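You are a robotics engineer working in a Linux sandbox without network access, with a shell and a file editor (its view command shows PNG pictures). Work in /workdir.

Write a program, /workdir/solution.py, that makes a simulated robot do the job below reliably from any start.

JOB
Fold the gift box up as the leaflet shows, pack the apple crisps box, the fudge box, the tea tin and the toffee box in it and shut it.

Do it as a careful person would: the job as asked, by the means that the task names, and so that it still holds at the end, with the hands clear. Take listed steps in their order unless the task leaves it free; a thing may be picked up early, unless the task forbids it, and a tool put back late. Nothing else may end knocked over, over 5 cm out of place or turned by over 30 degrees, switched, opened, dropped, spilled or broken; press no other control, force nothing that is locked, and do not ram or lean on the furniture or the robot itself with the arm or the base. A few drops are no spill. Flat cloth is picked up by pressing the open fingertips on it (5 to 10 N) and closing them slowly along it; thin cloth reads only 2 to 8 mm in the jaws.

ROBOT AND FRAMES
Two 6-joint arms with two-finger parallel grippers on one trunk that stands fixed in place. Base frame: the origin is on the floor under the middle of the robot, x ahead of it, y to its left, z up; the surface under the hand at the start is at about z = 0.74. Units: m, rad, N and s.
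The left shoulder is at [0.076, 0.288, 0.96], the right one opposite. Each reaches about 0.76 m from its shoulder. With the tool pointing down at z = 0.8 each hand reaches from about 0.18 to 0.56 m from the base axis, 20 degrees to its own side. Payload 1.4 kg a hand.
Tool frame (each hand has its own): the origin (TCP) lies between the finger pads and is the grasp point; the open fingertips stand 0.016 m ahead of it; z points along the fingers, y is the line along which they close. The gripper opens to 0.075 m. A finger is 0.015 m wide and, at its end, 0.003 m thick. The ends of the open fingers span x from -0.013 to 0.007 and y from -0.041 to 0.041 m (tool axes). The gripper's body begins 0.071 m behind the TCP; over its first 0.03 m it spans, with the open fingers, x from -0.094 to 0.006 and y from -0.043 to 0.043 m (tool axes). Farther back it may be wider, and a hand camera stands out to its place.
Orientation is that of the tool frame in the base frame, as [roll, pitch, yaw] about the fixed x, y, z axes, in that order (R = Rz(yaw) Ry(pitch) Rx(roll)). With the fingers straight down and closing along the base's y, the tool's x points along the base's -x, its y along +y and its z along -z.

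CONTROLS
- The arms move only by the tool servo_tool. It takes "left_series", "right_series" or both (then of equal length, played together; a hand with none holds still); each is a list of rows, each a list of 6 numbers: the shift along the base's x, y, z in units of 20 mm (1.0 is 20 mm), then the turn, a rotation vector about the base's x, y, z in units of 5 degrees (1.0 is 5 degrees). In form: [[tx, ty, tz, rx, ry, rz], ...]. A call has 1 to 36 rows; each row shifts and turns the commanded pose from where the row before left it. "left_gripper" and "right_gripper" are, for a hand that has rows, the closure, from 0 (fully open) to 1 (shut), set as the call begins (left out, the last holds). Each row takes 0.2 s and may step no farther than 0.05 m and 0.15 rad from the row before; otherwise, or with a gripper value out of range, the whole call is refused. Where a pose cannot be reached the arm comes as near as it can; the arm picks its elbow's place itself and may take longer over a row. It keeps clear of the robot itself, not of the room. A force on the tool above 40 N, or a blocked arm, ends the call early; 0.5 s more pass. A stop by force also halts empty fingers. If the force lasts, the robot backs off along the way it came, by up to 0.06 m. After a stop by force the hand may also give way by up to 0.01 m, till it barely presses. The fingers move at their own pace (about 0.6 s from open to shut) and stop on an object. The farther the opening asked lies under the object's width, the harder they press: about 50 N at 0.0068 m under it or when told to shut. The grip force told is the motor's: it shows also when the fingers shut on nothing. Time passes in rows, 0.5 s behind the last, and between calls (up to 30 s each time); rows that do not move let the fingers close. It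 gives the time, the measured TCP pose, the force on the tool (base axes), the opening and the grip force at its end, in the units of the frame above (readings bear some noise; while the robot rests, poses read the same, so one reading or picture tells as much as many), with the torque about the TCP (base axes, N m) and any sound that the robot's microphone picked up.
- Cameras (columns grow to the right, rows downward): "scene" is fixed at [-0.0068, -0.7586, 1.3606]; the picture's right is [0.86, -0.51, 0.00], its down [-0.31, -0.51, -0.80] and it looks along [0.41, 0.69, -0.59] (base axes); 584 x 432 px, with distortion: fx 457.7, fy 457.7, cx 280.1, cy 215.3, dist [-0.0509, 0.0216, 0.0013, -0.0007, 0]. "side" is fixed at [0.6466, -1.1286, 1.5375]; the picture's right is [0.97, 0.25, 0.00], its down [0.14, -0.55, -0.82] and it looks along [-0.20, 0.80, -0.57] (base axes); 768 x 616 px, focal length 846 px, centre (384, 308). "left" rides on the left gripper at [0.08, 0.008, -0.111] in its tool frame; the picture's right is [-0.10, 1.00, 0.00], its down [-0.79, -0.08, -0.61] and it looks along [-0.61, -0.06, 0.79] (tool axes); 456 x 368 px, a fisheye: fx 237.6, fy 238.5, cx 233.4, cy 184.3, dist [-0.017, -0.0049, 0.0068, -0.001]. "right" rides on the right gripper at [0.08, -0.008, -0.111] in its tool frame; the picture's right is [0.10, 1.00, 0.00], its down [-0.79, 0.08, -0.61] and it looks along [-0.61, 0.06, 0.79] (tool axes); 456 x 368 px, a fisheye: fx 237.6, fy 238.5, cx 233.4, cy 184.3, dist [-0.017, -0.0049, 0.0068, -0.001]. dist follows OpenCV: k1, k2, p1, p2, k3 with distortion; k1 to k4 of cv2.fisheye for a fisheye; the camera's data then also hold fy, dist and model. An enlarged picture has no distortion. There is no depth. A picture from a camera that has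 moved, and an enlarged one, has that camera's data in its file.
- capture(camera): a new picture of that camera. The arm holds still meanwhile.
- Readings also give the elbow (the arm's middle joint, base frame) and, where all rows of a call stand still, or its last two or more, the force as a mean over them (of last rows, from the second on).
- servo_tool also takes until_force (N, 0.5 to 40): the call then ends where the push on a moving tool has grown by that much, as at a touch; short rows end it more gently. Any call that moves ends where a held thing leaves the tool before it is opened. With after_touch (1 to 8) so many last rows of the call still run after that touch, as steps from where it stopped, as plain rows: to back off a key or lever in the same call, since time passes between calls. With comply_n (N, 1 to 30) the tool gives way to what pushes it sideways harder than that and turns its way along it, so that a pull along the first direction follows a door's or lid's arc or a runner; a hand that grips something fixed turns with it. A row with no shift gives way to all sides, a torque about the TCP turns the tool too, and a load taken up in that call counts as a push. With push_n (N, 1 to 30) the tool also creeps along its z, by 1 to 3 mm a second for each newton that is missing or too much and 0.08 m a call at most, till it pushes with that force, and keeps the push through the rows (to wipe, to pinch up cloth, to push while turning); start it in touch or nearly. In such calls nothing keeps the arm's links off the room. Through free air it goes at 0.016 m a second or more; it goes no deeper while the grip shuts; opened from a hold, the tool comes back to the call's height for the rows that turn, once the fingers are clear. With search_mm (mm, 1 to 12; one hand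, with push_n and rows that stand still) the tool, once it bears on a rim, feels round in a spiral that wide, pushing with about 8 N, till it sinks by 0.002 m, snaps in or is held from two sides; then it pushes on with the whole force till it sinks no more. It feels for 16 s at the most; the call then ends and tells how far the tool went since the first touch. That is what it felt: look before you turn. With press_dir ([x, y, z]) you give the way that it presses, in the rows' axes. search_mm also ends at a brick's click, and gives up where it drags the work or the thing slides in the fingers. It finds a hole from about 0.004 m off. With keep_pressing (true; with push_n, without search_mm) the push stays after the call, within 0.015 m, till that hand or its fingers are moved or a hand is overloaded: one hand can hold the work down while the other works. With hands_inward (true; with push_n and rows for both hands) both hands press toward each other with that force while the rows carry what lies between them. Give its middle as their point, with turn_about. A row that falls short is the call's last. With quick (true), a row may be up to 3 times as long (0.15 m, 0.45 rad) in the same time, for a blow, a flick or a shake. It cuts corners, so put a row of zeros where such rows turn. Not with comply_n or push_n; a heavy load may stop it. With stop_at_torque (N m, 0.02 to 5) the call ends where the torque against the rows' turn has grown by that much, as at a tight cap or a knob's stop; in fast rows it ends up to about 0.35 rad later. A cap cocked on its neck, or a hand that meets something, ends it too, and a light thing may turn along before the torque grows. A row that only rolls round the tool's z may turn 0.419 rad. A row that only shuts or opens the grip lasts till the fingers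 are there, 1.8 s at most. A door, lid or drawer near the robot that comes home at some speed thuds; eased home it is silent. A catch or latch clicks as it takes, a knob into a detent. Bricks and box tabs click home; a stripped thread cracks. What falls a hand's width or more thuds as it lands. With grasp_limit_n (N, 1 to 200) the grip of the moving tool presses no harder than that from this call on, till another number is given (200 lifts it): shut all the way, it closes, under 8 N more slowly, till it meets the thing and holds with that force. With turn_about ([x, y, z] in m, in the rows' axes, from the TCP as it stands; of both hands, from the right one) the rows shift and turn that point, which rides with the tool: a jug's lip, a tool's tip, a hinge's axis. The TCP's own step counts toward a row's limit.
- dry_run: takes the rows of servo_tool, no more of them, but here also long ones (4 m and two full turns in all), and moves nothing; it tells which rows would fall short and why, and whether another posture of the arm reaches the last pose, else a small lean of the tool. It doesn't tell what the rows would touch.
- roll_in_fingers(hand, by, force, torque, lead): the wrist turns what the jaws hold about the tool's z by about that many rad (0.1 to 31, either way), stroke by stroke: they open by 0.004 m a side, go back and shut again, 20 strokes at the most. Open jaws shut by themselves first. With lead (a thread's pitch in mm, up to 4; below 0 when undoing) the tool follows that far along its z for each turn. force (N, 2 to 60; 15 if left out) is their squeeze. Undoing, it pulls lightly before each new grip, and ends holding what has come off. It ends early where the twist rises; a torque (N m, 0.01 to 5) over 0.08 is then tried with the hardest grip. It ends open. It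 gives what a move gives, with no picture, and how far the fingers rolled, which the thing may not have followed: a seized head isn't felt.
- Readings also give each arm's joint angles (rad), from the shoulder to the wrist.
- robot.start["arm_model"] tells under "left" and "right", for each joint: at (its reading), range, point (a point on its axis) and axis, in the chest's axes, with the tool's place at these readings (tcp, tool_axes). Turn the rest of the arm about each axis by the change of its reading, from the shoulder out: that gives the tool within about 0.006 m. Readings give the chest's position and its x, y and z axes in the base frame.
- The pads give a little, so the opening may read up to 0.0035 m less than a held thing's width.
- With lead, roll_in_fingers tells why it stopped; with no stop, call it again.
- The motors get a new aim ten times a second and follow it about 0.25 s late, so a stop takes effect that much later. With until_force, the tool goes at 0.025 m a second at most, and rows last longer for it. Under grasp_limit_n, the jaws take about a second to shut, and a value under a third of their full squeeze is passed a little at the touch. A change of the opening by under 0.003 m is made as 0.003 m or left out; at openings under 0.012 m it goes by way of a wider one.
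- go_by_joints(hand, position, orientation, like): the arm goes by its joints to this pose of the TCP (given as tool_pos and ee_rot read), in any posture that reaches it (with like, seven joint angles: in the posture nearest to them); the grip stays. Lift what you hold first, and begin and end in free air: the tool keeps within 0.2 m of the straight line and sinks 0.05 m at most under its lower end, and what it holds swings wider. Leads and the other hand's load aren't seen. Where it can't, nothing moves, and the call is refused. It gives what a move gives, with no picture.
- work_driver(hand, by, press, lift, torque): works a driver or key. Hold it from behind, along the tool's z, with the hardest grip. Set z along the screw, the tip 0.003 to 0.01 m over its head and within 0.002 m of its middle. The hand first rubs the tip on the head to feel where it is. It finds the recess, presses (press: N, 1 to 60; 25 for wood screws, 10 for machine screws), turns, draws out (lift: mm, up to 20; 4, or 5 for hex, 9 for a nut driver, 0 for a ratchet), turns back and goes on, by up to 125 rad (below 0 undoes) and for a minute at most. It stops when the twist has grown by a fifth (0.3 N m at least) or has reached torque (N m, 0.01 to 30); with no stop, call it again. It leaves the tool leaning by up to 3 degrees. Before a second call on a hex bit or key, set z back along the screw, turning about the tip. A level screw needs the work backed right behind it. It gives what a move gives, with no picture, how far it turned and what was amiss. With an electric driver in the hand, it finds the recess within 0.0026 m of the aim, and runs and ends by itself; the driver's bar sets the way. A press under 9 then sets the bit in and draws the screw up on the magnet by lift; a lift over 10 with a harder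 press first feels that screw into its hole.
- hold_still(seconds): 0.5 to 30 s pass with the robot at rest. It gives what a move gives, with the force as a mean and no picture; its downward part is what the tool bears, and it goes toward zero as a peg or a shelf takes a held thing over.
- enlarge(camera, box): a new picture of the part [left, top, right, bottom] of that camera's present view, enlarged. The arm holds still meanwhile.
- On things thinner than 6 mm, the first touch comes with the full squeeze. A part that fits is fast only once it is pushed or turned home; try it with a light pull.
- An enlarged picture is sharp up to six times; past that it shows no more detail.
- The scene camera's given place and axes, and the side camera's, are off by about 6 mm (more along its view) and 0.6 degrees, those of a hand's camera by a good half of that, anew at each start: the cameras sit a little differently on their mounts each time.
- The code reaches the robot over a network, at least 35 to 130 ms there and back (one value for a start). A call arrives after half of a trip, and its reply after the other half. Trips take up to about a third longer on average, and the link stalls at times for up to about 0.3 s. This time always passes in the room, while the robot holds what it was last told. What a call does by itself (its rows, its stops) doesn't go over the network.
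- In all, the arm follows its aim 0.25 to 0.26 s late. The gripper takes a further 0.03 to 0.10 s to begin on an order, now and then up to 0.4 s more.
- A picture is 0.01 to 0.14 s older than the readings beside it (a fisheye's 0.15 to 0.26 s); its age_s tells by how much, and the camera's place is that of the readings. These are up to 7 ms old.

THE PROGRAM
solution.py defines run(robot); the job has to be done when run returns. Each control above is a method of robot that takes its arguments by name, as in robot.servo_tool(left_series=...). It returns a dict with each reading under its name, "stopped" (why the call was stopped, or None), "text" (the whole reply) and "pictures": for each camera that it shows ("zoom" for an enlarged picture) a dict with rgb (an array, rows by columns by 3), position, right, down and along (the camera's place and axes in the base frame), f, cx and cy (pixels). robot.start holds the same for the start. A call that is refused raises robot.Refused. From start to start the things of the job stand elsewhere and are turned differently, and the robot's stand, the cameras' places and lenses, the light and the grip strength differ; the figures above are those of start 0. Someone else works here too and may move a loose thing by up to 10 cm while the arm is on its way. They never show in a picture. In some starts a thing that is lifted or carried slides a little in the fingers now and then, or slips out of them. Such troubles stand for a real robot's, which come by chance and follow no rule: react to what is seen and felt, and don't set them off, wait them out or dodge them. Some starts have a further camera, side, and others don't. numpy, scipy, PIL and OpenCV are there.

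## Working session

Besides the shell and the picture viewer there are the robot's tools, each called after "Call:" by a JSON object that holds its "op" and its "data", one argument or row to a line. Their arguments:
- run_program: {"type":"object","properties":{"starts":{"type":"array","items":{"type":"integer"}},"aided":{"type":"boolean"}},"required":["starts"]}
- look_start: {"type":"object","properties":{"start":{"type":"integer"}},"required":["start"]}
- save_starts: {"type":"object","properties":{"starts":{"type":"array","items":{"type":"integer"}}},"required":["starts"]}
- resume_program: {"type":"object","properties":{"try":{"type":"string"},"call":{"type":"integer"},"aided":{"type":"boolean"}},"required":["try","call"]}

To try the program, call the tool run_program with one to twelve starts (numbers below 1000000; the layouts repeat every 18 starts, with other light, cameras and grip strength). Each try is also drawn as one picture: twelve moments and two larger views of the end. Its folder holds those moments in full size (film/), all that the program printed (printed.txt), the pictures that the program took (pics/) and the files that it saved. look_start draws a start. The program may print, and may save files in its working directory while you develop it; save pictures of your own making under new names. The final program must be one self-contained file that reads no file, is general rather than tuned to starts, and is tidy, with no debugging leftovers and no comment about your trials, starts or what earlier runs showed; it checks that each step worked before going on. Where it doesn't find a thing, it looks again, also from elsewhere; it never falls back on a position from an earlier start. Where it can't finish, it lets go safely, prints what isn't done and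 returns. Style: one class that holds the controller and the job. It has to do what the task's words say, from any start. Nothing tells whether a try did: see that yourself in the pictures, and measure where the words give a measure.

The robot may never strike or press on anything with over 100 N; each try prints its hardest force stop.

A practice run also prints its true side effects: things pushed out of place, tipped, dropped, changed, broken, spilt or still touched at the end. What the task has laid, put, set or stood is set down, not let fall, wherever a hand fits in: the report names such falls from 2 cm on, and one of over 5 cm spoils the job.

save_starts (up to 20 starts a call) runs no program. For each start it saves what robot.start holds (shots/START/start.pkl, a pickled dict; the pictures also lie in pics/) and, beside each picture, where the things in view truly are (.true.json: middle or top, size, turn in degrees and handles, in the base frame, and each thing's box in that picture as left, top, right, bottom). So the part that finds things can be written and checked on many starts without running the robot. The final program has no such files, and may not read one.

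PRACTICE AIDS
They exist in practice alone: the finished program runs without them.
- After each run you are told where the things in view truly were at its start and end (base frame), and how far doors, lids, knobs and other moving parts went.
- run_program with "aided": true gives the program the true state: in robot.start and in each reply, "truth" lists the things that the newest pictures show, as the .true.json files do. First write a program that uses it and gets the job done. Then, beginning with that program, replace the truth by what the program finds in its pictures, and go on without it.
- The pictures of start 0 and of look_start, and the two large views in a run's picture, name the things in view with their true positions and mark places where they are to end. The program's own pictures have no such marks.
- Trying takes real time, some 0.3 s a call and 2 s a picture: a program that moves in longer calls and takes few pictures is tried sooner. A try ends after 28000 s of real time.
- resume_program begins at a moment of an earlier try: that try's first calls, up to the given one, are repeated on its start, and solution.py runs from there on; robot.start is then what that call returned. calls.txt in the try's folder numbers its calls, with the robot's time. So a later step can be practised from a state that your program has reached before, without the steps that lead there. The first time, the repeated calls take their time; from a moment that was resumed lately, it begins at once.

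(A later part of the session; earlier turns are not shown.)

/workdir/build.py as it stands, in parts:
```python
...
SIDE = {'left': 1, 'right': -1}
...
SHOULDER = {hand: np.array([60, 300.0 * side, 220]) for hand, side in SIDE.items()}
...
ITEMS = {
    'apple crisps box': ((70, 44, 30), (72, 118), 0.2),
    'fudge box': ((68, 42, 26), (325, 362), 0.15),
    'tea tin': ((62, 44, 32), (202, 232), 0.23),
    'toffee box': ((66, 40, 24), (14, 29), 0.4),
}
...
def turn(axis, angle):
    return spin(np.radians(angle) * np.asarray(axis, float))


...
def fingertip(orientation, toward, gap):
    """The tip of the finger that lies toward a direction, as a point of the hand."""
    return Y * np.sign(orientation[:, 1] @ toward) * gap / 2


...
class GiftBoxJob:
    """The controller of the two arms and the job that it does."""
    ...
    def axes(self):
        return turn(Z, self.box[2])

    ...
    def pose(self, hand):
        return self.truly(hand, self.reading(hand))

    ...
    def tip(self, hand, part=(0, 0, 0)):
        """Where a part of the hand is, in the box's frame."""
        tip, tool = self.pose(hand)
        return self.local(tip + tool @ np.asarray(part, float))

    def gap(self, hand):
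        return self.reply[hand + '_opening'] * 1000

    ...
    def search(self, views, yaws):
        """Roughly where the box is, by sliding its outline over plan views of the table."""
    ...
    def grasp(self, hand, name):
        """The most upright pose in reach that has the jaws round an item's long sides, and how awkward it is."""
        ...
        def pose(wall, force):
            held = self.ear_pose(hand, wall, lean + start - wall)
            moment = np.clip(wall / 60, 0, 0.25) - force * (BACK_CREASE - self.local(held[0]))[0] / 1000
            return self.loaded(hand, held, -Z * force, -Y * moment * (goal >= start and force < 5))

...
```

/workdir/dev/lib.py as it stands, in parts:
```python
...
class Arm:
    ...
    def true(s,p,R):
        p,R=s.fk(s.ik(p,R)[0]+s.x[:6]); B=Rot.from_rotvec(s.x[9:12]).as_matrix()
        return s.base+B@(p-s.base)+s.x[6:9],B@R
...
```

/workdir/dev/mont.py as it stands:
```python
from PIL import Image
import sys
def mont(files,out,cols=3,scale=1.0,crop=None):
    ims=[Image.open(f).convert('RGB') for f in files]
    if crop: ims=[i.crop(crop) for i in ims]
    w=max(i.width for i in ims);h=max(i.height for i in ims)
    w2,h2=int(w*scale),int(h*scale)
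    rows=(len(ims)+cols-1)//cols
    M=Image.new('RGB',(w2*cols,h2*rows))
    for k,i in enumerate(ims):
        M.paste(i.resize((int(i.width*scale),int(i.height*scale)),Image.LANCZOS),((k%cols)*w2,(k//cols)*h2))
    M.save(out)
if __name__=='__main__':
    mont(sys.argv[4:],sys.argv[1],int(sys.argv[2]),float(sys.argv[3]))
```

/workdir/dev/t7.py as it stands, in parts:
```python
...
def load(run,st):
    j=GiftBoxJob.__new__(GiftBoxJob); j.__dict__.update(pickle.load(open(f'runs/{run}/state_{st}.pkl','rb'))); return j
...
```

```bash
cd /workdir; for d in runs/092_start{0,2,5,6,7,8,9,12,14} runs/090_start{0,1,3,5,12}; do echo "=== $d"; sed -n '/== back_wall/,/== front_wall/p' $d/printed.txt | grep -E 'pried|pinched|overfolded|front wall:|!!' | sed -E 's/ (rbe|lbe|bw)=[0-9]+//g; s/servo_tool stopped//' | cut -c1-130; done
```

```text
=== runs/092_start0
  [270] pried: fw=46 | err -1 -1 -1.3 tilt 0 gaps 26.0 58.4
  [284] pried: fw=66 | err -1 -0 -0.8 tilt 0 gaps 26.0 54.8
  !! call 294  in row 3 (right hand): the held thing left the tool; the commanded pose is now the measured one []
  !! call 296  in row 3 (right hand): the held thing left the tool; the commanded pose is now the measured one []
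  !! call 298  in row 3 (right hand): the held thing left the tool; the commanded pose is now the measured one []
  [301] pinched: fw=87 | err -0 2 -1.0 tilt 0 gaps 26.0 2.8
  [306] overfolded: rfe=-72 fw=160 lfe=-72 | err 2 1 -1.0 tilt 0 gaps 0.0 27.2
  [309] front wall: fw=85 lfe=-37 rfe=-37 | err 2 1 -1.0 tilt 0 gaps 0.0 27.6
=== runs/092_start2
  [259] pried: fw=43 | err 1 -0 -0.0 tilt 0 gaps 26.1 58.3
  [272] pried: fw=63 | err -2 -1 0.1 tilt 0 gaps 26.1 54.8
  !! call 283  in row 3 (right hand): the held thing left the tool; the commanded pose is now the measured one []
  !! call 285  in row 3 (right hand): the held thing left the tool; the commanded pose is now the measured one []
  [288] pinched: fw=88 | err 1 -0 -0.6 tilt 0 gaps 26.1 2.0
  [293] overfolded: rfe=-76 fw=161 lfe=-76 | err 2 -1 -0.6 tilt 0 gaps 0.0 27.5
  [296] front wall: fw=86 lfe=-38 rfe=-38 | err 2 -1 -0.6 tilt 0 gaps 0.0 28.1
=== runs/092_start5
  [240] pried: fw=3 | err -2 1 -0.3 tilt 0 gaps 26.2 28.8
  [254] pried: fw=2 | err -1 0 -1.3 tilt 0 gaps 26.2 29.1
  [269] pried: fw=3 | err -1 1 -0.8 tilt 0 gaps 26.2 25.3
  [283] pried: fw=2 | err -1 1 -0.6 tilt 0 gaps 26.2 24.0
  [298] pried: fw=3 | err -2 1 -1.0 tilt 0 gaps 26.2 24.6
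  [312] pried: fw=4 | err 0 -1 -0.7 tilt 0 gaps 26.2 14.7
=== runs/092_start6
  [271] pried: fw=44 | err -1 2 -0.6 tilt 0 gaps 25.9 59.0
  [285] pried: fw=64 | err -2 1 -0.6 tilt 0 gaps 25.9 55.4
  !! call 295  in row 3 (right hand): the held thing left the tool; the commanded pose is now the measured one []
  [299] pinched: fw=87 | err 1 -1 -1.1 tilt 0 gaps 25.9 2.3
  !! call 303  in row 15 (right hand): the force on the tool passed its limit at 41 N (the readings are from after the stop); the 
  [305] overfolded: fw=124 | err 7 -1 -0.1 tilt 0 gaps 0.0 28.3
  [308] front wall: fw=75 | err 7 -1 -0.1 tilt 0 gaps 0.0 28.3
=== runs/092_start7
  [237] pried: | err -4 2 -0.9 tilt 0 gaps 26.2 0.0
  [252] pried: fw=2 | err -0 1 -0.0 tilt 0 gaps 26.2 19.7
  [266] pried: fw=46 | err -1 0 0.2 tilt 0 gaps 26.2 58.9
  [280] pried: fw=65 | err -2 1 -0.5 tilt 0 gaps 26.2 55.4
  !! call 291  in row 3 (right hand): the held thing left the tool; the commanded pose is now the measured one []
  !! call 294  in row 3 (right hand): the held thing left the tool; the commanded pose is now the measured one []
  [297] pinched: fw=84 | err 6 -1 -0.3 tilt 0 gaps 26.2 3.5
  [302] overfolded: rfe=-55 fw=155 lfe=-55 | err 3 0 -0.3 tilt 0 gaps 0.0 29.4
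  [305] front wall: fw=84 lfe=-36 rfe=-36 | err 3 0 -0.3 tilt 0 gaps 0.0 28.4
=== runs/092_start8
  [253] pried: fw=46 | err -2 0 -0.2 tilt 0 gaps 26.2 58.8
  [267] pried: fw=66 | err -2 0 -0.0 tilt 0 gaps 26.2 54.6
  !! call 277  in row 3 (right hand): the held thing left the tool; the commanded pose is now the measured one []
  !! call 279  in row 3 (right hand): the held thing left the tool; the commanded pose is now the measured one []
  [282] pinched: fw=88 | err -1 2 0.4 tilt 0 gaps 26.2 2.1
  [287] overfolded: rfe=-75 fw=161 lfe=-75 | err 2 1 0.4 tilt 0 gaps 0.0 27.6
  [290] front wall: fw=85 lfe=-37 rfe=-37 | err 2 1 0.4 tilt 0 gaps 0.0 28.0
=== runs/092_start9
  [274] pried: fw=4 | err -2 3 -0.8 tilt 0 gaps 26.0 0.0
  [289] pried: fw=51 | err -0 0 0.3 tilt 0 gaps 26.0 58.8
  [304] pried: fw=72 | err -1 1 -0.4 tilt 0 gaps 26.0 48.3
  !! call 314  in row 3 (right hand): the held thing left the tool; the commanded pose is now the measured one []
  !! call 316  in row 3 (right hand): the held thing left the tool; the commanded pose is now the measured one []
  [319] pinched: fw=88 | err -2 3 -0.4 tilt 0 gaps 26.0 2.1
  [324] overfolded: rfe=-75 fw=161 lfe=-75 | err 3 1 -0.4 tilt 0 gaps 0.0 27.5
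  [327] front wall: fw=86 lfe=-37 rfe=-37 | err 3 1 -0.4 tilt 0 gaps 0.0 28.1
=== runs/092_start12
  [275] pried: fw=5 | err 0 1 -0.2 tilt 0 gaps 26.0 34.4
  [289] pried: fw=49 | err 1 -0 -0.2 tilt 0 gaps 26.0 58.8
  [302] pried: fw=73 | err -1 0 -0.1 tilt 0 gaps 26.0 44.5
  !! call 314  in row 3 (right hand): the held thing left the tool; the commanded pose is now the measured one []
  [317] pinched: fw=88 | err -3 0 -0.3 tilt 0 gaps 26.0 2.2
  [322] overfolded: rfe=-77 fw=161 lfe=-77 | err 1 -1 -0.3 tilt 0 gaps 0.0 27.7
  [325] front wall: fw=87 lfe=-39 rfe=-39 | err 1 -1 -0.3 tilt 0 gaps 0.0 28.1
=== runs/092_start14
  [254] pried: | err -1 2 0.2 tilt 0 gaps 25.9 20.6
  [269] pried: fw=43 | err -1 1 0.3 tilt 0 gaps 25.9 58.4
  [284] pried: fw=62 | err -2 2 0.6 tilt 0 gaps 25.9 54.9
  !! call 294  in row 2 (right hand): the held thing left the tool; the commanded pose is now the measured one []
  !! call 296  in row 3 (right hand): the held thing left the tool; the commanded pose is now the measured one []
  !! call 298  in row 3 (right hand): the held thing left the tool; the commanded pose is now the measured one []
  !! call 300  in row 3 (right hand): the held thing left the tool; the commanded pose is now the measured one []
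  !! call 301  in row 1 (right hand): the held thing left the tool; the commanded pose is now the measured one []
  [304] pinched: fw=86 | err 5 0 -1.1 tilt 0 gaps 25.9 2.1
  [309] overfolded: rfe=-75 fw=161 lfe=-75 | err 2 1 -1.1 tilt 0 gaps 0.0 27.6
  [312] front wall: fw=85 lfe=-37 rfe=-37 | err 2 1 -1.1 tilt 0 gaps 0.0 28.0
=== runs/090_start0
  [248] pried: fw=44 | err 3 -1 -1.3 tilt 0 gaps 26.0 58.4
  [262] pried: fw=63 | err -1 -0 -0.5 tilt 0 gaps 26.0 55.2
  !! call 274  in row 3 (right hand): the held thing left the tool; the commanded pose is now the measured one []
  [277] pinched: fw=86 | err 2 -2 -1.4 tilt 0 gaps 26.0 2.8
  [282] overfolded: rfe=-72 fw=160 lfe=-72 | err 1 -2 -1.4 tilt 0 gaps 0.0 27.2
  [285] front wall: fw=85 lfe=-37 rfe=-37 | err 1 -2 -1.4 tilt 0 gaps 0.0 27.6
=== runs/090_start1
  [283] pried: fw=4 | err -0 1 -0.5 tilt 0 gaps 26.0 31.8
  [296] pried: fw=3 | err -2 1 -0.3 tilt 0 gaps 26.0 30.4
  [310] pried: fw=47 | err -0 0 -1.0 tilt 0 gaps 26.0 58.8
  [324] pried: fw=65 | err -2 1 -0.7 tilt 0 gaps 26.0 55.0
  !! call 335  in row 3 (right hand): the held thing left the tool; the commanded pose is now the measured one []
  !! call 337  in row 3 (right hand): the held thing left the tool; the commanded pose is now the measured one []
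  [340] pinched: fw=88 | err -2 5 -0.3 tilt 0 gaps 26.0 2.1
  [345] overfolded: rfe=-75 fw=160 lfe=-75 | err 1 4 -0.3 tilt 0 gaps 0.0 27.6
  [348] front wall: fw=84 lfe=-37 rfe=-37 | err 1 4 -0.3 tilt 0 gaps 0.0 28.1
=== runs/090_start3
  [304] pried: fw=4 | err -1 1 0.1 tilt 0 gaps 26.0 34.7
  [317] pried: fw=48 | err -1 -1 0.1 tilt 0 gaps 26.0 58.9
  [331] pried: fw=65 | err -2 0 0.4 tilt 0 gaps 26.0 54.6
  !! call 341  in row 3 (right hand): the held thing left the tool; the commanded pose is now the measured one []
  !! call 343  in row 3 (right hand): the held thing left the tool; the commanded pose is now the measured one []
  !! call 345  in row 3 (right hand): the held thing left the tool; the commanded pose is now the measured one []
  [348] pinched: fw=88 | err 0 1 -0.1 tilt 0 gaps 26.0 2.2
  [353] overfolded: rfe=-75 fw=161 lfe=-75 | err 1 1 -0.1 tilt 0 gaps 0.0 27.6
  [356] front wall: fw=85 lfe=-37 rfe=-37 | err 1 1 -0.1 tilt 0 gaps 0.0 28.2
=== runs/090_start5
  [235] pried: fw=44 | err -0 -1 -0.7 tilt 0 gaps 26.2 58.9
  [249] pried: fw=63 | err -1 -1 -0.5 tilt 0 gaps 26.2 55.0
  !! call 260  in row 3 (right hand): the held thing left the tool; the commanded pose is now the measured one []
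  !! call 262  in row 3 (right hand): the held thing left the tool; the commanded pose is now the measured one []
  [265] pinched: fw=88 | err -3 2 -0.2 tilt 0 gaps 26.2 2.2
  [270] overfolded: rfe=-77 fw=161 lfe=-77 | err 0 1 -0.2 tilt 0 gaps 0.0 27.8
  [273] front wall: fw=87 lfe=-38 rfe=-38 | err 0 1 -0.2 tilt 0 gaps 0.0 28.2
=== runs/090_start12
  [251] pried: fw=4 | err -2 2 -0.8 tilt 0 gaps 26.0 7.0
  !! call 252 servo_tool None ["right hand out of reach, approached as far as the arm can: row 1 (row 1: the arm can't take that p
  !! call 253 servo_tool None ['right hand out of reach, approached as far as the arm can: row 5 (row 5: joint 4 at its end (1 is 
  [266] pried: fw=4 | err -1 0 -1.1 tilt 0 gaps 26.0 23.6
  [280] pried: fw=49 | err 1 -1 -0.7 tilt 0 gaps 26.0 58.6
  [294] pried: fw=68 | err 0 -0 -0.5 tilt 0 gaps 26.0 51.4
  !! call 304  in row 1 (right hand): the force on the tool passed its limit at 40 N (the readings are from after the stop); the c
  !! call 307  in row 3 (right hand): the held thing left the tool; the commanded pose is now the measured one []
  [310] pinched: fw=87 | err 1 1 -0.5 tilt 0 gaps 26.0 2.2
  [315] overfolded: rfe=-77 fw=161 lfe=-77 | err 2 1 -0.5 tilt 0 gaps 0.0 27.6
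  [318] front wall: fw=86 lfe=-38 rfe=-38 | err 2 1 -0.5 tilt 0 gaps 0.0 28.1
```

```bash
cd /workdir; python3 dev/rd3.py 092_start4 88 93 left; python3 dev/rd3.py 092_start4 100 105 left; python3 dev/rd3.py 092_start3 133 138 right; sed -n 88,94p runs/092_start4/calls.txt | cut -c1-220
```

```text
88 l tip [125.7 256.6  49.8] palm [120.1 259.6 132.8] lean -0 0 F [-0.  1. -0.] gap 75.0 0N 
89 l tip [125.4 256.5  15. ] palm [119.7 259.6  98. ] lean -0 0 F [ 0. -0.  1.] gap 75.0 0N 
90 l tip [124.  258.1  13.3] palm [118.4 260.9  96.3] lean -0 0 F [ 0. -0.  0.] gap 75.0 0N 
91 l tip [123.8 259.2  11.9] palm [118.3 262.   94.9] lean -0 0 F [ 1. -0.  0.] gap 37.8 8N 
92 l tip [123.5 258.9  12. ] palm [118.1 261.7  95. ] lean -0 0 F [-0.  0.  0.] gap 75.0 0N 
93 l tip [124.  258.8  70.8] palm [119.  261.3 153.8] lean 0 -0 F [-0. -1. -1.] gap 75.0 0N 
100 l tip [127.4 259.5  50.5] palm [121.7 262.6 133.5] lean -0 0 F [-0. -1.  0.] gap 75.0 0N 
101 l tip [127.  259.2  15.1] palm [121.5 262.   98.1] lean -0 0 F [0. 0. 1.] gap 75.0 0N 
102 l tip [125.8 261.3  13.6] palm [120.4 264.   96.6] lean 0 0 F [-1. -0.  0.] gap 75.0 0N 
103 l tip [125.3 261.6  12.8] palm [119.9 264.5  95.8] lean 0 0 F [-1. -0.  0.] gap 37.5 8N 
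104 l tip [125.6 261.9  12.8] palm [120.2 264.7  95.8] lean 0 0 F [-2. -0.  0.] gap 75.0 0N 
105 l tip [125.5 261.2  71.2] palm [120.5 263.7 154.3] lean 0 -0 F [ 1. -2. -3.] gap 75.0 0N 
133 r tip [ 101.6 -408.1   31.3] palm [  81.6 -348.2   85.4] lean -16 45 F [-2.  2.  1.] gap 75.0 0N 
134 r tip [ 119.4 -435.1   31.3] palm [  97.6 -373.8   83.1] lean -18 46 F [-6.  9.  6.] gap 75.0 0N 
135 r tip [ 121.4 -440.    30. ] palm [  98.7 -377.8   80.3] lean -19 48 F [0. 1. 2.] gap 0.0 43N 
136 r tip [ 125.4 -439.6   33. ] palm [ 101.6 -377.3   82.8] lean -19 48 F [ 2. -1.  3.] gap 74.7 0N 
137 r tip [  92.8 -390.8   38.1] palm [  72.9 -331.3   92.8] lean -16 44 F [ 3. -3. -2.] gap 75.0 0N 
138 r tip [  75.9 -350.9   82.8] palm [  56.  -291.4  137.4] lean -16 44 F [ 2. -2.  0.] gap 75.0 0N 
88 138.3 s servo_tool
89 139.7 s servo_tool
90 140.4 s servo_tool
91 145.1 s servo_tool
92 146.5 s servo_tool
93 148.1 s servo_tool
94 150.0 s servo_tool
```

```bash
cd /workdir; cat > /tmp/a.py <<'E'
import pickle,glob,re
for d in sorted(glob.glob('runs/09[02]_start*')):
    log=pickle.load(open(d+'/log.pkl','rb'))
    out=[];prev=None
    for i,(n,name,r) in enumerate(log):
        if 'left_opening' not in r: continue
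        for h in 'left','right':
            g,f=r[h+'_opening']*1000,r[h+'_grip_force']
            if 30<g<56 and f>4 and prev and prev[h+'_opening']>0.07:
                out.append('%d%s:%.1f/%.0fN/%.1fs'%(n,h[0],g,f,r['clock']-prev['clock']))
        prev=r
    print(d[5:],' '.join(out))
log=pickle.load(open('runs/092_start4/log.pkl','rb'))
for n,name,r in log:
    if n==91: print(r['text'])
    if n in(87,96):
        print([t for t in r['truth'] if 'apple' in t['name']])
E
python3 /tmp/a.py; ls runs/092_start4; ls runs/092_start4/film
```

```text
090_start0 91l:41.6/9N/4.0s 121l:43.6/7N/4.0s 143r:39.2/11N/4.4s 271r:52.4/19N/1.0s
090_start1 91l:43.0/5N/4.0s 110l:40.9/10N/4.4s 131r:43.8/6N/4.1s 145r:43.8/10N/4.2s 159r:43.7/10N/4.0s 178r:39.6/7N/4.3s 333r:49.3/10N/0.9s 645l:42.6/9N/4.2s 673l:41.6/6N/4.1s 699r:43.8/7N/4.2s 726r:39.5/10N/4.4s
090_start10 91l:43.5/7N/4.2s 111l:40.8/9N/4.3s 132r:43.8/10N/4.2s
090_start12 91l:43.0/5N/4.2s 110l:40.8/11N/4.3s 129r:43.8/10N/4.2s 148r:39.5/10N/4.4s 303r:51.5/7N/1.0s
090_start3 91l:42.2/11N/4.0s 111l:40.9/10N/4.5s 130r:43.4/7N/4.1s 143r:42.8/5N/4.0s 156r:40.6/10N/4.0s 169r:42.5/6N/4.2s 188r:43.7/6N/4.2s
090_start5 91l:42.9/5N/4.1s 110l:40.6/11N/4.3s 130r:39.7/8N/4.4s
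092_start0 91l:41.6/10N/4.2s 115l:40.8/9N/4.2s 136r:39.2/11N/4.4s 162r:39.6/5N/4.4s 566l:42.4/7N/4.2s 594l:40.8/9N/4.2s 623r:44.0/10N/4.2s 653r:39.6/9N/4.3s
092_start12 91l:43.0/6N/4.3s 110l:40.7/12N/4.5s 132l:41.3/5N/4.2s 152r:43.7/10N/4.2s 171r:39.6/8N/4.4s
092_start14 91l:40.9/10N/4.2s 109l:42.3/8N/4.3s 129r:39.5/9N/4.4s 148r:43.7/7N/4.1s 535l:42.0/11N/4.0s 563l:40.6/10N/4.4s 592r:43.7/7N/4.2s 621r:39.9/5N/4.4s
092_start16 91l:41.8/7N/4.1s 110l:40.5/12N/4.4s 130r:39.5/7N/4.5s 149r:43.7/6N/4.2s 289r:53.0/16N/1.3s 315r:53.5/18N/1.3s 342r:54.5/26N/1.5s 372r:52.2/12N/1.1s
092_start2 91l:42.9/5N/4.0s 111l:43.5/10N/4.3s 132r:43.8/11N/4.2s 152r:39.4/10N/4.4s 281r:50.2/16N/1.0s
092_start3 92l:42.5/8N/4.2s 113l:40.9/9N/4.4s
092_start4 91l:37.8/8N/4.7s 103l:37.5/8N/4.5s 115l:37.5/8N/4.5s 127l:37.5/8N/4.5s 139l:37.5/8N/4.6s 151l:37.5/8N/4.5s
092_start5 91l:42.9/5N/4.2s 111l:40.6/10N/4.3s 134r:39.7/8N/4.2s
092_start6 91l:41.0/7N/4.2s 112l:41.9/11N/4.3s 132r:39.6/7N/4.5s 151r:43.7/6N/4.1s 293r:51.5/22N/1.0s
092_start7 91l:40.8/9N/4.2s 113r:43.7/9N/4.0s 132r:39.4/8N/4.4s 290r:51.6/8N/0.9s 581l:42.1/9N/4.4s 609l:40.8/8N/4.2s 639r:44.0/10N/4.2s 669r:40.2/5N/4.4s
092_start8 90l:41.6/8N/4.0s 109l:40.9/9N/4.2s 130r:43.7/11N/4.2s 149r:39.5/10N/4.5s 275r:52.2/18N/1.1s 568l:41.6/8N/4.4s 596l:40.9/9N/4.2s 625r:44.1/11N/4.2s 655r:40.3/5N/4.4s
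092_start9 93l:43.0/6N/4.0s 115l:40.9/10N/4.4s 136r:39.7/9N/4.5s 156r:44.3/11N/4.1s 554l:43.0/6N/4.2s 581l:41.2/8N/4.5s 610r:43.9/9N/4.0s 640r:39.7/10N/4.4s
[{'name': 'apple crisps box', 'centre': [0.384, 0.227, 0.755], 'size': [0.07, 0.044, 0.03], 'yaw': -172.0, 'tilt': 0, 'foot_top_z': [0.74, 0.77]}]
clock: 145.1
left_tool_pos: [0.3818, 0.2283, 0.7673]
left_ee_rot: [-3.122, 0.011, -2.951]
left_wrist_force: [0.9, 0.3, 0.5]
left_mean force: [0.17, -0.26, 0.16]
left_torque: [0.01, -0.03, -0.02]
left_opening: 0.0378
left_grip_force: 7.9
left_joint angles: [0.166, 0.63, 0.0, 1.894, 0.599, 1.555, 0.354]
left_elbow: [0.2331, 0.271, 1.173]
right_tool_pos: [0.3111, -0.37, 0.9464]
right_ee_rot: [-3.138, 0.003, -3.138]
right_wrist_force: [-0.1, 0.5, -0.8]
right_mean force: [-0.77, 0.16, -0.26]
right_torque: [0.0, 0.02, 0.01]
right_opening: 0.075
right_grip_force: 0.0
right_joint angles: [-0.232, 0.122, 0.0, 1.827, 1.187, 1.574, -0.234]
right_elbow: [0.1112, -0.3119, 1.2221]
left joints allow a turn about the tool's z of: [2.443, -1.745]
chest position: [0.0, 0.0001, 0.9601]
chest axes: [[1.0, 0.0, 0.0], [0.0, 1.0, 0.0], [0.0, 0.0, 1.0]]
heard: crack
[{'name': 'apple crisps box', 'centre': [0.384, 0.229, 0.755], 'size': [0.07, 0.044, 0.03], 'yaw': -172.0, 'tilt': 0, 'foot_top_z': [0.74, 0.77]}]
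calls.txt
film
film.png
log.pkl
peek_081.jpg
peek_154.jpg
pics
printed.txt
solution.py
state_81.pkl
00_0s.png
01_21s.png
02_38s.png
03_54s.png
04_73s.png
05_94s.png
06_113s.png
07_130s.png
08_153s.png
09_172s.png
10_201s.png
11_234s.png
```

```bash
cd /workdir; cat > /tmp/a.py <<'E'
import glob,re,numpy as np
for d in sorted(glob.glob('runs/09[02]_start*')):
    last={};out=[]
    for l in open(d+'/printed.txt'):
        m=re.match(r'\s+\[(\d+)\] sight (.*?) misfit ([\d.]+) .*true \[(.*?)\] (\S+) (\d+) gaps (\S+) (\S+)',l)
        if not m: continue
        n,name=int(m[1]),m[2].split()[0]; p=np.array(eval(m[4]))*1000
        if name in last:
            q,n0,held=last[name]
            if np.linalg.norm(p-q)>12 and not held: out.append('%s@%d (%.0f,%.0f)->(%.0f,%.0f,h%s) r=%.0f'%(name,n,*q[:2],*p[:2],m[5],np.hypot(p[0]-60,abs(p[1])-300)))
        else:
            r=np.hypot(p[0]-60,abs(p[1])-300)
            if r>620: out.append('[%s r=%.0f]'%(name,r))
        last[name]=p,n,min(float(m[7]),float(m[8]))<50
    print(d[5:],'; '.join(out))
E
python3 /tmp/a.py; grep -E 'sight toffee' runs/090_start10/printed.txt | cut -c1-150
```

```text
090_start0 fudge@108 (469,147)->(557,190,h84.0) r=509
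090_start1 apple@638 (300,449)->(299,499,h-54.0) r=311
090_start10 [toffee r=704]; toffee@151 (737,-493)->(803,-545,h-48.0) r=782
090_start12 
090_start3 [toffee r=626]
090_start5 
092_start0 fudge@108 (469,147)->(546,188,h85.0) r=499
092_start12 
092_start14 
092_start16 
092_start2 
092_start3 [toffee r=626]; toffee@129 (626,-567)->(711,-524,h85.0) r=688; toffee@140 (711,-524)->(752,-532,h75.0) r=730
092_start4 [toffee r=677]
092_start5 toffee@127 (413,-341)->(341,-364,h-104.0) r=288
092_start6 
092_start7 
092_start8 
092_start9 [fudge r=649]; [tea r=655]
  [80] sight toffee box misfit 0.026 [ 731. -489.  135.] true [0.737, -0.493, 0.752] -46.0 0 gaps 75.0 75.0
  [145] sight toffee box misfit 0.104 [ 737. -489.  140.] true [0.737, -0.493, 0.752] -46.0 0 gaps 75.0 74.7
  [148] sight toffee box misfit 0.016 [ 740. -496.  134.] true [0.737, -0.493, 0.752] -46.0 0 gaps 75.0 74.7
  [151] sight toffee box misfit 0.026 [ 812. -549.  130.] true [0.803, -0.545, 0.752] -48.0 0 gaps 75.0 74.7
```

```bash
cd /workdir; ls shots | tr '\n' ' '; cat > /tmp/b.py <<'E'
import json,glob,numpy as np,sys
sys.path[:0]=['/workdir']
from build import *
j=GiftBoxJob.__new__(GiftBoxJob); j.errors={h:np.zeros(18) for h in SIDE}
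for s in range(18):
    fs=glob.glob(f'shots/{s}/pics/*.true.json')
    T={}
    for f in fs:
        d=json.load(open(f)); d=d if isinstance(d,list) else d.get('things',d)
        for t in d: T[t['name']]=t
    out=[]
    for n in ITEMS:
        if n not in T: out.append(n[:3]+' ?'); continue
        t=T[n]; p=np.array(t['centre'])*1000; h='left' if p[1]>0 else 'right'
        j.items={n:np.array([p[0],p[1],t['yaw']])}
        rad=np.degrees(np.arctan2(p[1]-SHOULDER[h][1],p[0]-60))
        try: c='%.2f'%j.grasp(h,n)[1]
        except RuntimeError: c='OUT'
        out.append('%s(%4.0f,%4.0f) r%.0f a%2.0f c%s'%(n[:3],p[0],p[1],np.hypot(p[0]-60,abs(p[1])-300),abs((t['yaw']-rad+90)%180-90),c))
    print(s,' | '.join(out))
E
python3 /tmp/b.py
```

```text
0 1 10 11 12 13 14 15 16 17 2 3 4 5 6 7 8 9 0 app( 467, 264) r409 a61 c0.05 | fud( 469, 147) r437 a74 c0.02 | tea( 338,-477) r330 a54 c0.00 | tof( 572,-274) r513 a 7 c0.19
1 app( 522, 425) r479 a58 c0.01 | fud( 540, 287) r480 a 8 c0.01 | tea( 472,-351) r415 a56 c0.05 | tof( 602,-275) r543 a21 c0.36
2 app( 395, 310) r335 a 3 c0.01 | fud( 599, 378) r545 a87 c0.59 | tea( 624,-303) r564 a35 c0.56 | tof( 530,-193) r482 a83 c0.03
3 app( 638, 273) r579 a39 c0.71 | fud( 512, 107) r491 a41 c0.03 | tea( 645,-379) r590 a 3 c0.54 | tof( 626,-567) r626 a70 c2.07
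4 app( 384, 227) r332 a21 c0.02 | fud( 627, 295) r567 a 0 c0.54 | tea( 510,-407) r463 a 8 c0.01 | tof( 730,-201) r677 a36 c2.81
5 app( 404, 214) r355 a40 c0.00 | fud( 554,  44) r556 a72 c0.62 | tea( 420,-559) r443 a23 c0.00 | tof( 413,-341) r355 a87 c0.02
6 app( 586, 159) r545 a 4 c0.36 | fud( 328, 277) r269 a84 c0.02 | tea( 637,-442) r594 a36 c0.71 | tof( 356,-412) r316 a35 c0.00
7 app( 315, 445) r293 a35 c0.00 | fud( 404, 326) r345 a 8 c0.00 | tea( 305,-290) r245 a19 c0.02 | tof( 450,-153) r417 a16 c0.00
8 app( 253, 288) r193 a24 c0.00 | fud( 452, 180) r410 a38 c0.03 | tea( 533,-336) r474 a20 c0.00 | tof( 487,-254) r429 a21 c0.00
9 app( 585, 253) r527 a59 c0.27 | fud( 693, 158) r649 a 7 c0.89 | tea( 704,-420) r655 a28 c1.48 | tof( 549,-362) r493 a47 c0.00
10 app( 632, 336) r573 a80 c0.59 | fud( 504, 205) r454 a 3 c0.01 | tea( 453,-414) r409 a17 c0.02 | tof( 737,-493) r704 a30 c6.78
11 app( 386, 217) r336 a69 c0.04 | fud( 515, 294) r455 a31 c0.03 | tea( 402,-431) r366 a86 c0.02 | tof( 519,-364) r463 a25 c0.00
12 app( 466, 319) r406 a40 c0.00 | fud( 405, 220) r354 a25 c0.02 | tea( 362,-265) r304 a72 c0.04 | tof( 541,-244) r484 a83 c0.03
13 app( 571, 125) r540 a79 c0.39 | fud( 545, 253) r487 a 2 c0.18 | tea( 561,-486) r534 a50 c0.40 | tof( 579,-338) r520 a54 c0.22
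14 app( 262, 368) r213 a30 c0.03 | fud( 443, 320) r384 a88 c0.03 | tea( 549,-224) r495 a27 c0.20 | tof( 375,-272) r316 a76 c0.02
15 app( 644, 348) r586 a34 c0.71 | fud( 605, 253) r547 a36 c0.36 | tea( 444,-318) r384 a89 c0.03 | tof( 575,-278) r515 a 1 c0.18
16 app( 440, 392) r391 a15 c0.02 | fud( 281, 407) r246 a80 c0.03 | tea( 544,-263) r485 a 9 c0.18 | tof( 259,-307) r199 a42 c0.03
17 app( 312, 455) r296 a16 c0.00 | fud( 474, 261) r416 a76 c0.02 | tea( 390,-176) r353 a44 c0.00 | tof( 351,-291) r291 a14 c0.01
```

```bash
cd /workdir; cat > dev/rd4.py <<'E'
"""pry statistics"""
import sys,pickle,glob,re; sys.path[:0]=['/workdir']
import numpy as np
from build import *
for run in sys.argv[1:]:
    S=pickle.load(open(sorted(glob.glob(f'runs/{run}/state_*.pkl'))[0],'rb'))
    j=GiftBoxJob.__new__(GiftBoxJob); j.__dict__.update(S); a,e=S['gauge']
    log=pickle.load(open(f'runs/{run}/log.pkl','rb')); T={}; R={n:r for n,_,r in log}
    for n,name,r in log:
        for t in (r.get('truth') or []) if name in('capture','enlarge') else []:
            if t['name']=='gift box':
                p=np.array([t['centre'][0]*1000,t['centre'][1]*1000,(t['yaw']+270)%360-180]); T[n]=np.r_[e[:2]+turn(Z,e[2]-a[2])[:2,:2]@(p-a)[:2],p[2]+e[2]-a[2]]
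    for l in open(f'runs/{run}/printed.txt'):
        m=re.match(r'\s+\[(\d+)\] pried:(.*)',l)
        if not m: continue
        n=int(m[1]); fw=re.search(r'fw=(\d+)',m[2]); fw=int(fw[1]) if fw else 0
        if fw>55: continue
        s='%s %d fw=%2d'%(run[1:],n,fw)
        for k in (n-3,n-2,n-1):
            j.reply=R[k]; j.box=T[max(q for q in T if q<n)] if k<n-1 else T[n]
            Rl=j.axes().T@j.pose('right')[1]; g=j.gap('right')
            far,near=j.tip('right',fingertip(Rl,X,g)),j.tip('right',fingertip(Rl,-X,g))
            s+=' | g%.1f %2.0fN far %.0f,%.1f near %.1f,%.1f Fz%.0f'%(g,R[k]['right_grip_force'],far[0],far[2],near[0],near[2],R[k]['right_wrist_force'][2])
        print(s)
E
python3 dev/rd4.py 092_start{0,2,5,6,7,8,9,12,14,16} 090_start{0,1,3,5,12}
```

```text
92_start0 270 fw=46 | g74.4  0N far -60,-0.6 near -134.6,-2.8 Fz23 | g64.0 19N far -63,-0.5 near -127.0,-2.6 Fz21 | g58.4 19N far -59,1.3 near -101.9,41.0 Fz23
92_start2 259 fw=43 | g74.5  0N far -62,-0.6 near -136.2,-2.8 Fz24 | g65.0 16N far -64,-0.6 near -128.8,-2.8 Fz23 | g58.3 20N far -63,1.6 near -106.2,40.3 Fz18
92_start5 240 fw= 3 | g74.6  0N far -58,1.0 near -132.8,-1.4 Fz24 | g65.9 17N far -60,1.2 near -126.2,-1.1 Fz24 | g28.8  0N far -63,2.9 near -85.5,21.4 Fz15
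92_start5 254 fw= 2 | g74.9  0N far -59,1.2 near -133.8,-1.1 Fz24 | g65.3 15N far -61,0.8 near -126.0,-1.4 Fz25 | g29.1  0N far -62,2.9 near -83.9,21.6 Fz17
92_start5 269 fw= 3 | g74.9  0N far -58,1.0 near -133.3,-1.3 Fz24 | g65.6 18N far -60,1.1 near -125.6,-1.1 Fz24 | g25.3  0N far -63,2.7 near -82.8,19.0 Fz16
92_start5 283 fw= 2 | g74.9  0N far -58,1.0 near -132.8,-1.3 Fz23 | g65.3 17N far -61,1.4 near -125.8,-1.0 Fz23 | g24.0  0N far -65,2.8 near -83.0,18.3 Fz16
92_start5 298 fw= 3 | g74.2  0N far -60,1.2 near -134.3,-1.0 Fz23 | g65.6 14N far -62,1.0 near -127.7,-1.2 Fz24 | g24.6  0N far -62,3.1 near -80.6,19.1 Fz15
92_start5 312 fw= 4 | g74.9  0N far -57,1.0 near -131.7,-1.4 Fz24 | g66.9 14N far -60,1.0 near -126.5,-1.3 Fz23 | g14.7  0N far -65,3.0 near -76.1,12.5 Fz15
92_start6 271 fw=44 | g74.9  0N far -62,1.3 near -136.4,-0.7 Fz25 | g65.2 14N far -63,1.2 near -128.6,-0.8 Fz24 | g59.0 16N far -61,3.0 near -105.0,42.0 Fz17
92_start7 237 fw= 0 | g74.8  0N far -59,0.8 near -134.2,-1.5 Fz23 | g65.6 17N far -62,0.4 near -127.6,-1.7 Fz23 | g0.0 39N far -64,3.2 near -63.6,3.2 Fz13
92_start7 252 fw= 2 | g74.8  0N far -60,0.7 near -134.5,-1.7 Fz24 | g65.9 16N far -62,0.4 near -127.7,-1.9 Fz23 | g19.7  0N far -63,3.3 near -77.9,16.2 Fz14
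92_start7 266 fw=46 | g75.1  0N far -62,0.6 near -136.7,-1.8 Fz24 | g64.5  8N far -64,0.4 near -128.2,-1.8 Fz24 | g58.9 18N far -61,3.1 near -104.3,43.3 Fz20
92_start8 253 fw=46 | g74.9  0N far -63,-0.3 near -137.9,-2.5 Fz24 | g63.0 15N far -65,-0.6 near -127.8,-2.7 Fz23 | g58.8 20N far -60,1.4 near -103.0,41.6 Fz19
92_start9 274 fw= 4 | g74.8  0N far -61,0.5 near -136.0,-1.6 Fz25 | g65.5 18N far -63,0.2 near -128.6,-1.8 Fz24 | g0.0  0N far -64,0.7 near -63.9,0.7 Fz15
92_start9 289 fw=51 | g74.8  0N far -63,0.4 near -137.7,-1.8 Fz24 | g63.2 16N far -66,0.2 near -129.0,-1.9 Fz23 | g58.8 16N far -62,1.2 near -104.4,41.7 Fz19
92_start12 275 fw= 5 | g74.6  0N far -59,1.5 near -133.4,-1.1 Fz25 | g66.2 15N far -61,1.2 near -126.9,-1.3 Fz24 | g34.4  0N far -64,3.4 near -90.5,25.4 Fz15
92_start12 289 fw=49 | g74.5  0N far -61,1.3 near -135.4,-1.3 Fz24 | g67.4  6N far -62,1.6 near -129.8,-0.9 Fz24 | g58.8 18N far -62,3.9 near -106.1,42.7 Fz19
92_start14 254 fw= 0 | g74.9  0N far -60,1.4 near -134.8,-1.1 Fz23 | g64.4 10N far -63,1.1 near -127.0,-1.3 Fz21 | g20.6  0N far -63,3.5 near -79.5,16.3 Fz16
92_start14 269 fw=43 | g74.9  0N far -60,1.2 near -134.7,-1.3 Fz24 | g64.4 16N far -63,1.2 near -127.0,-1.2 Fz23 | g58.4 17N far -62,4.1 near -106.1,42.1 Fz18
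92_start16 253 fw= 3 | g74.5  0N far -59,0.6 near -133.2,-1.7 Fz24 | g65.0 10N far -60,0.6 near -125.5,-1.5 Fz26 | g15.5  0N far -62,3.1 near -73.9,13.3 Fz17
92_start16 266 fw= 4 | g75.0  0N far -60,0.5 near -135.4,-1.7 Fz26 | g63.5 13N far -63,0.5 near -126.5,-1.8 Fz26 | g10.5  0N far -62,2.8 near -69.6,9.7 Fz17
92_start16 280 fw=50 | g74.7  0N far -60,0.7 near -134.8,-1.6 Fz24 | g62.0 16N far -63,0.7 near -125.3,-1.6 Fz24 | g58.7 16N far -59,3.2 near -101.7,43.5 Fz21
90_start0 248 fw=44 | g74.8  0N far -60,-0.7 near -134.3,-3.0 Fz24 | g65.6 17N far -61,-0.5 near -126.2,-2.6 Fz22 | g58.4 17N far -60,1.2 near -103.4,40.0 Fz21
90_start1 283 fw= 4 | g74.5  0N far -60,1.9 near -134.5,-0.4 Fz24 | g64.3 14N far -62,1.8 near -125.9,-0.5 Fz23 | g31.8  0N far -63,4.2 near -87.9,24.4 Fz14
90_start1 296 fw= 3 | g74.9  0N far -61,2.0 near -135.5,-0.4 Fz24 | g64.5  4N far -63,2.0 near -127.9,-0.3 Fz24 | g30.4  0N far -62,4.0 near -85.6,23.4 Fz16
90_start1 310 fw=47 | g74.9  0N far -61,2.0 near -135.8,-0.3 Fz23 | g62.9 17N far -65,2.0 near -127.5,-0.3 Fz24 | g58.8 17N far -61,4.5 near -104.7,43.3 Fz19
90_start3 304 fw= 4 | g75.0  0N far -60,2.1 near -135.3,-0.3 Fz23 | g65.4  7N far -63,2.0 near -128.0,-0.3 Fz24 | g34.7  0N far -63,3.7 near -89.5,25.9 Fz16
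90_start3 317 fw=48 | g75.0  0N far -62,2.1 near -137.5,-0.2 Fz25 | g65.7  6N far -65,2.0 near -130.4,-0.1 Fz25 | g58.9 16N far -62,4.0 near -106.4,42.5 Fz19
90_start5 235 fw=44 | g74.6  0N far -59,0.9 near -133.9,-1.4 Fz24 | g65.9 17N far -61,1.0 near -126.4,-1.3 Fz24 | g58.9 18N far -61,3.8 near -105.6,42.4 Fz18
90_start12 251 fw= 4 | g74.6  0N far -60,1.3 near -134.4,-1.4 Fz25 | g65.9 14N far -62,1.3 near -128.3,-1.3 Fz24 | g7.0  0N far -65,3.6 near -70.3,8.0 Fz16
90_start12 266 fw= 4 | g74.8  0N far -62,1.2 near -136.9,-1.3 Fz26 | g63.5 16N far -64,1.2 near -127.5,-1.2 Fz25 | g23.6  0N far -64,3.5 near -82.5,18.6 Fz16
90_start12 280 fw=49 | g74.9  0N far -60,1.3 near -135.1,-1.3 Fz25 | g63.8  3N far -63,1.2 near -126.6,-1.2 Fz25 | g58.6 18N far -62,4.3 near -105.8,43.4 Fz19
```

```bash
cd /workdir; python3 dev/rd3.py 092_start6 298 306; echo; python3 dev/rd3.py 092_start8 281 288;  python3 dev/mont.py /tmp/m.png 3 0.7 runs/092_start6/peek_299.jpg runs/092_start6/peek_305.jpg runs/092_start8/peek_287.jpg runs/092_start16/peek_321.jpg runs/092_start16/peek_332.jpg runs/092_start16/peek_347.jpg; python3 - <<'E'
import pickle
for n,name,r in pickle.load(open('/workdir/runs/092_start6/log.pkl','rb')):
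    if n==303: print(r['text'][:900])
E
```

```text
298 l tip [-237.6  313.   190.4] palm [-242.9  310.8  273.4] lean 0 0 F [-0. -1.  0.] gap 25.9 0N 
298 r tip [-61.9 -60.7   4.8] palm [-64.6 -94.   81.1] lean -2 -19 F [-1.  0. 11.] gap 2.3 42N 
300 l tip [ 31.9  74.2 106.8] palm [ 27.4 109.6 181.9] lean -0 22 F [-3. -0. -2.] gap 0.0 40N 
300 r tip [-62.1 -60.7   4.8] palm [-64.6 -94.1  81. ] lean -2 -20 F [-1. -0. 10.] gap 2.2 42N 
301 l tip [14.4  5.8  1.6] palm [23.4 56.1 67.3] lean 9 34 F [ 1.  0. 21.] gap 0.0 41N 
301 r tip [-61.9 -60.7   4.7] palm [-64.4 -93.9  81. ] lean -2 -19 F [-2. -0.  9.] gap 2.2 42N 
302 l tip [9.  3.6 1.6] palm [18.7 53.6 67.4] lean 9 34 F [ 1.  1. 21.] gap 0.0 41N 
302 r tip [-65.7 -71.1  39.7] palm [ -95.1 -107.   108.8] lean -22 -23 F [-1.  2. -3.] gap 28.4 2N 
303 l tip [9.8 2.7 9.1] palm [19.  54.1 73.9] lean 9 35 F [-2.  0.  1.] gap 0.0 41N 
303 r tip [-31.9 -68.9  36.4] palm [ -57.8 -104.7  106.9] lean -19 -23 F [-1. -1.  6.] gap 28.3 0N 
304 l tip [8.8 5.1 0.8] palm [18.1 53.7 67.7] lean 9 33 F [-1.  0. 25.] gap 0.0 41N 
304 r tip [-31.6 -68.5  36.2] palm [ -57.4 -104.4  106.7] lean -19 -23 F [-1. -2.  7.] gap 28.3 0N 
306 l tip [8.7 5.1 0.8] palm [18.4 53.6 67.7] lean 9 33 F [ 1.  1. 24.] gap 0.0 41N 
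306 r tip [-78.8 -68.8  83.1] palm [-107.2 -105.6  152.1] lean -21 -24 F [-0.  0. -2.] gap 28.3 0N 

281 l tip [-220.6  325.4  189. ] palm [-226.4  323.6  272. ] lean -0 0 F [ 0. -1.  0.] gap 26.2 0N 
281 r tip [-63.5 -58.9   3.4] palm [-65.7 -92.6  79.5] lean -2 -20 F [0. 1. 6.] gap 2.1 52N 
283 l tip [ 39.5  71.8 100.4] palm [ 45.2 119.3 168.5] lean 6 31 F [-8.  0. -2.] gap 0.0 39N 
283 r tip [-62.7 -59.7   3.5] palm [-64.8 -93.3  79.5] lean -1 -20 F [-1. -0.  7.] gap 2.1 52N 
284 l tip [14.2  2.2  1.1] palm [24.1 52.3 66.8] lean 9 34 F [ 2.  1. 22.] gap 0.0 39N 
284 r tip [-62.6 -59.6   3.5] palm [-64.8 -93.3  79.5] lean -1 -20 F [-1. -1.  6.] gap 2.1 52N 
285 l tip [14.2  2.2  1.2] palm [24.1 52.4 66.9] lean 9 34 F [ 1.  1. 22.] gap 0.0 38N 
285 r tip [-61.6 -74.3  45. ] palm [ -91.3 -108.8  114.7] lean -22 -22 F [-1.  2. -3.] gap 28.3 1N 
286 l tip [13.6  2.7  0.6] palm [23.6 52.7 66.3] lean 9 34 F [ 2.  1. 23.] gap 0.0 39N 
286 r tip [-20.6 -75.1  13.7] palm [ -48.  -108.9   84.6] lean -20 -21 F [-7. -4. 28.] gap 27.6 0N 
288 l tip [13.3  2.7  0.8] palm [23.4 52.7 66.5] lean 9 34 F [ 3.  0. 23.] gap 0.0 39N 
288 r tip [-79.  -69.   90.8] palm [-107.  -105.2  160.3] lean -21 -23 F [ 1.  1. -3.] gap 28.0 0N 
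clock: 522.4
left_tool_pos: [0.4465, -0.0073, 0.7625]
left_ee_rot: [-2.674, 0.417, 1.89]
left_wrist_force: [-1.7, 1.0, 0.6]
left_torque: [-0.02, 0.06, 0.0]
left_opening: 0.0
left_grip_force: 40.9
left_joint angles: [0.531, 1.319, 0.0, 0.632, 1.22, 0.955, -0.831]
left_elbow: [0.298, 0.1601, 1.0259]
right_tool_pos: [0.3688, -0.0596, 0.7905]
right_ee_rot: [-2.752, 0.337, -1.752]
right_wrist_force: [-1.6, -0.4, 6.3]
right_torque: [-0.03, 0.1, -0.04]
right_opening: 0.0283
right_grip_force: 0.4
right_joint angles: [0.78, 0.452, 0.0, 2.166, 0.033, 1.709, -0.576]
right_elbow: [0.1558, -0.2049, 1.197]
right joints allow a turn about the tool's z of: [2.793, -1.396]
chest position: [0.0002, -0.0002, 0.9598]
chest axes: [[1.0, 0.0, 0.0001], [0.0, 1.0, 0.0], [-0.0001, 0.0, 1.0]]
stops so far: 1, the hardest at 41 N
stopped in row 15 (right hand): the force on the tool passed its limit at 41 N (the r
```

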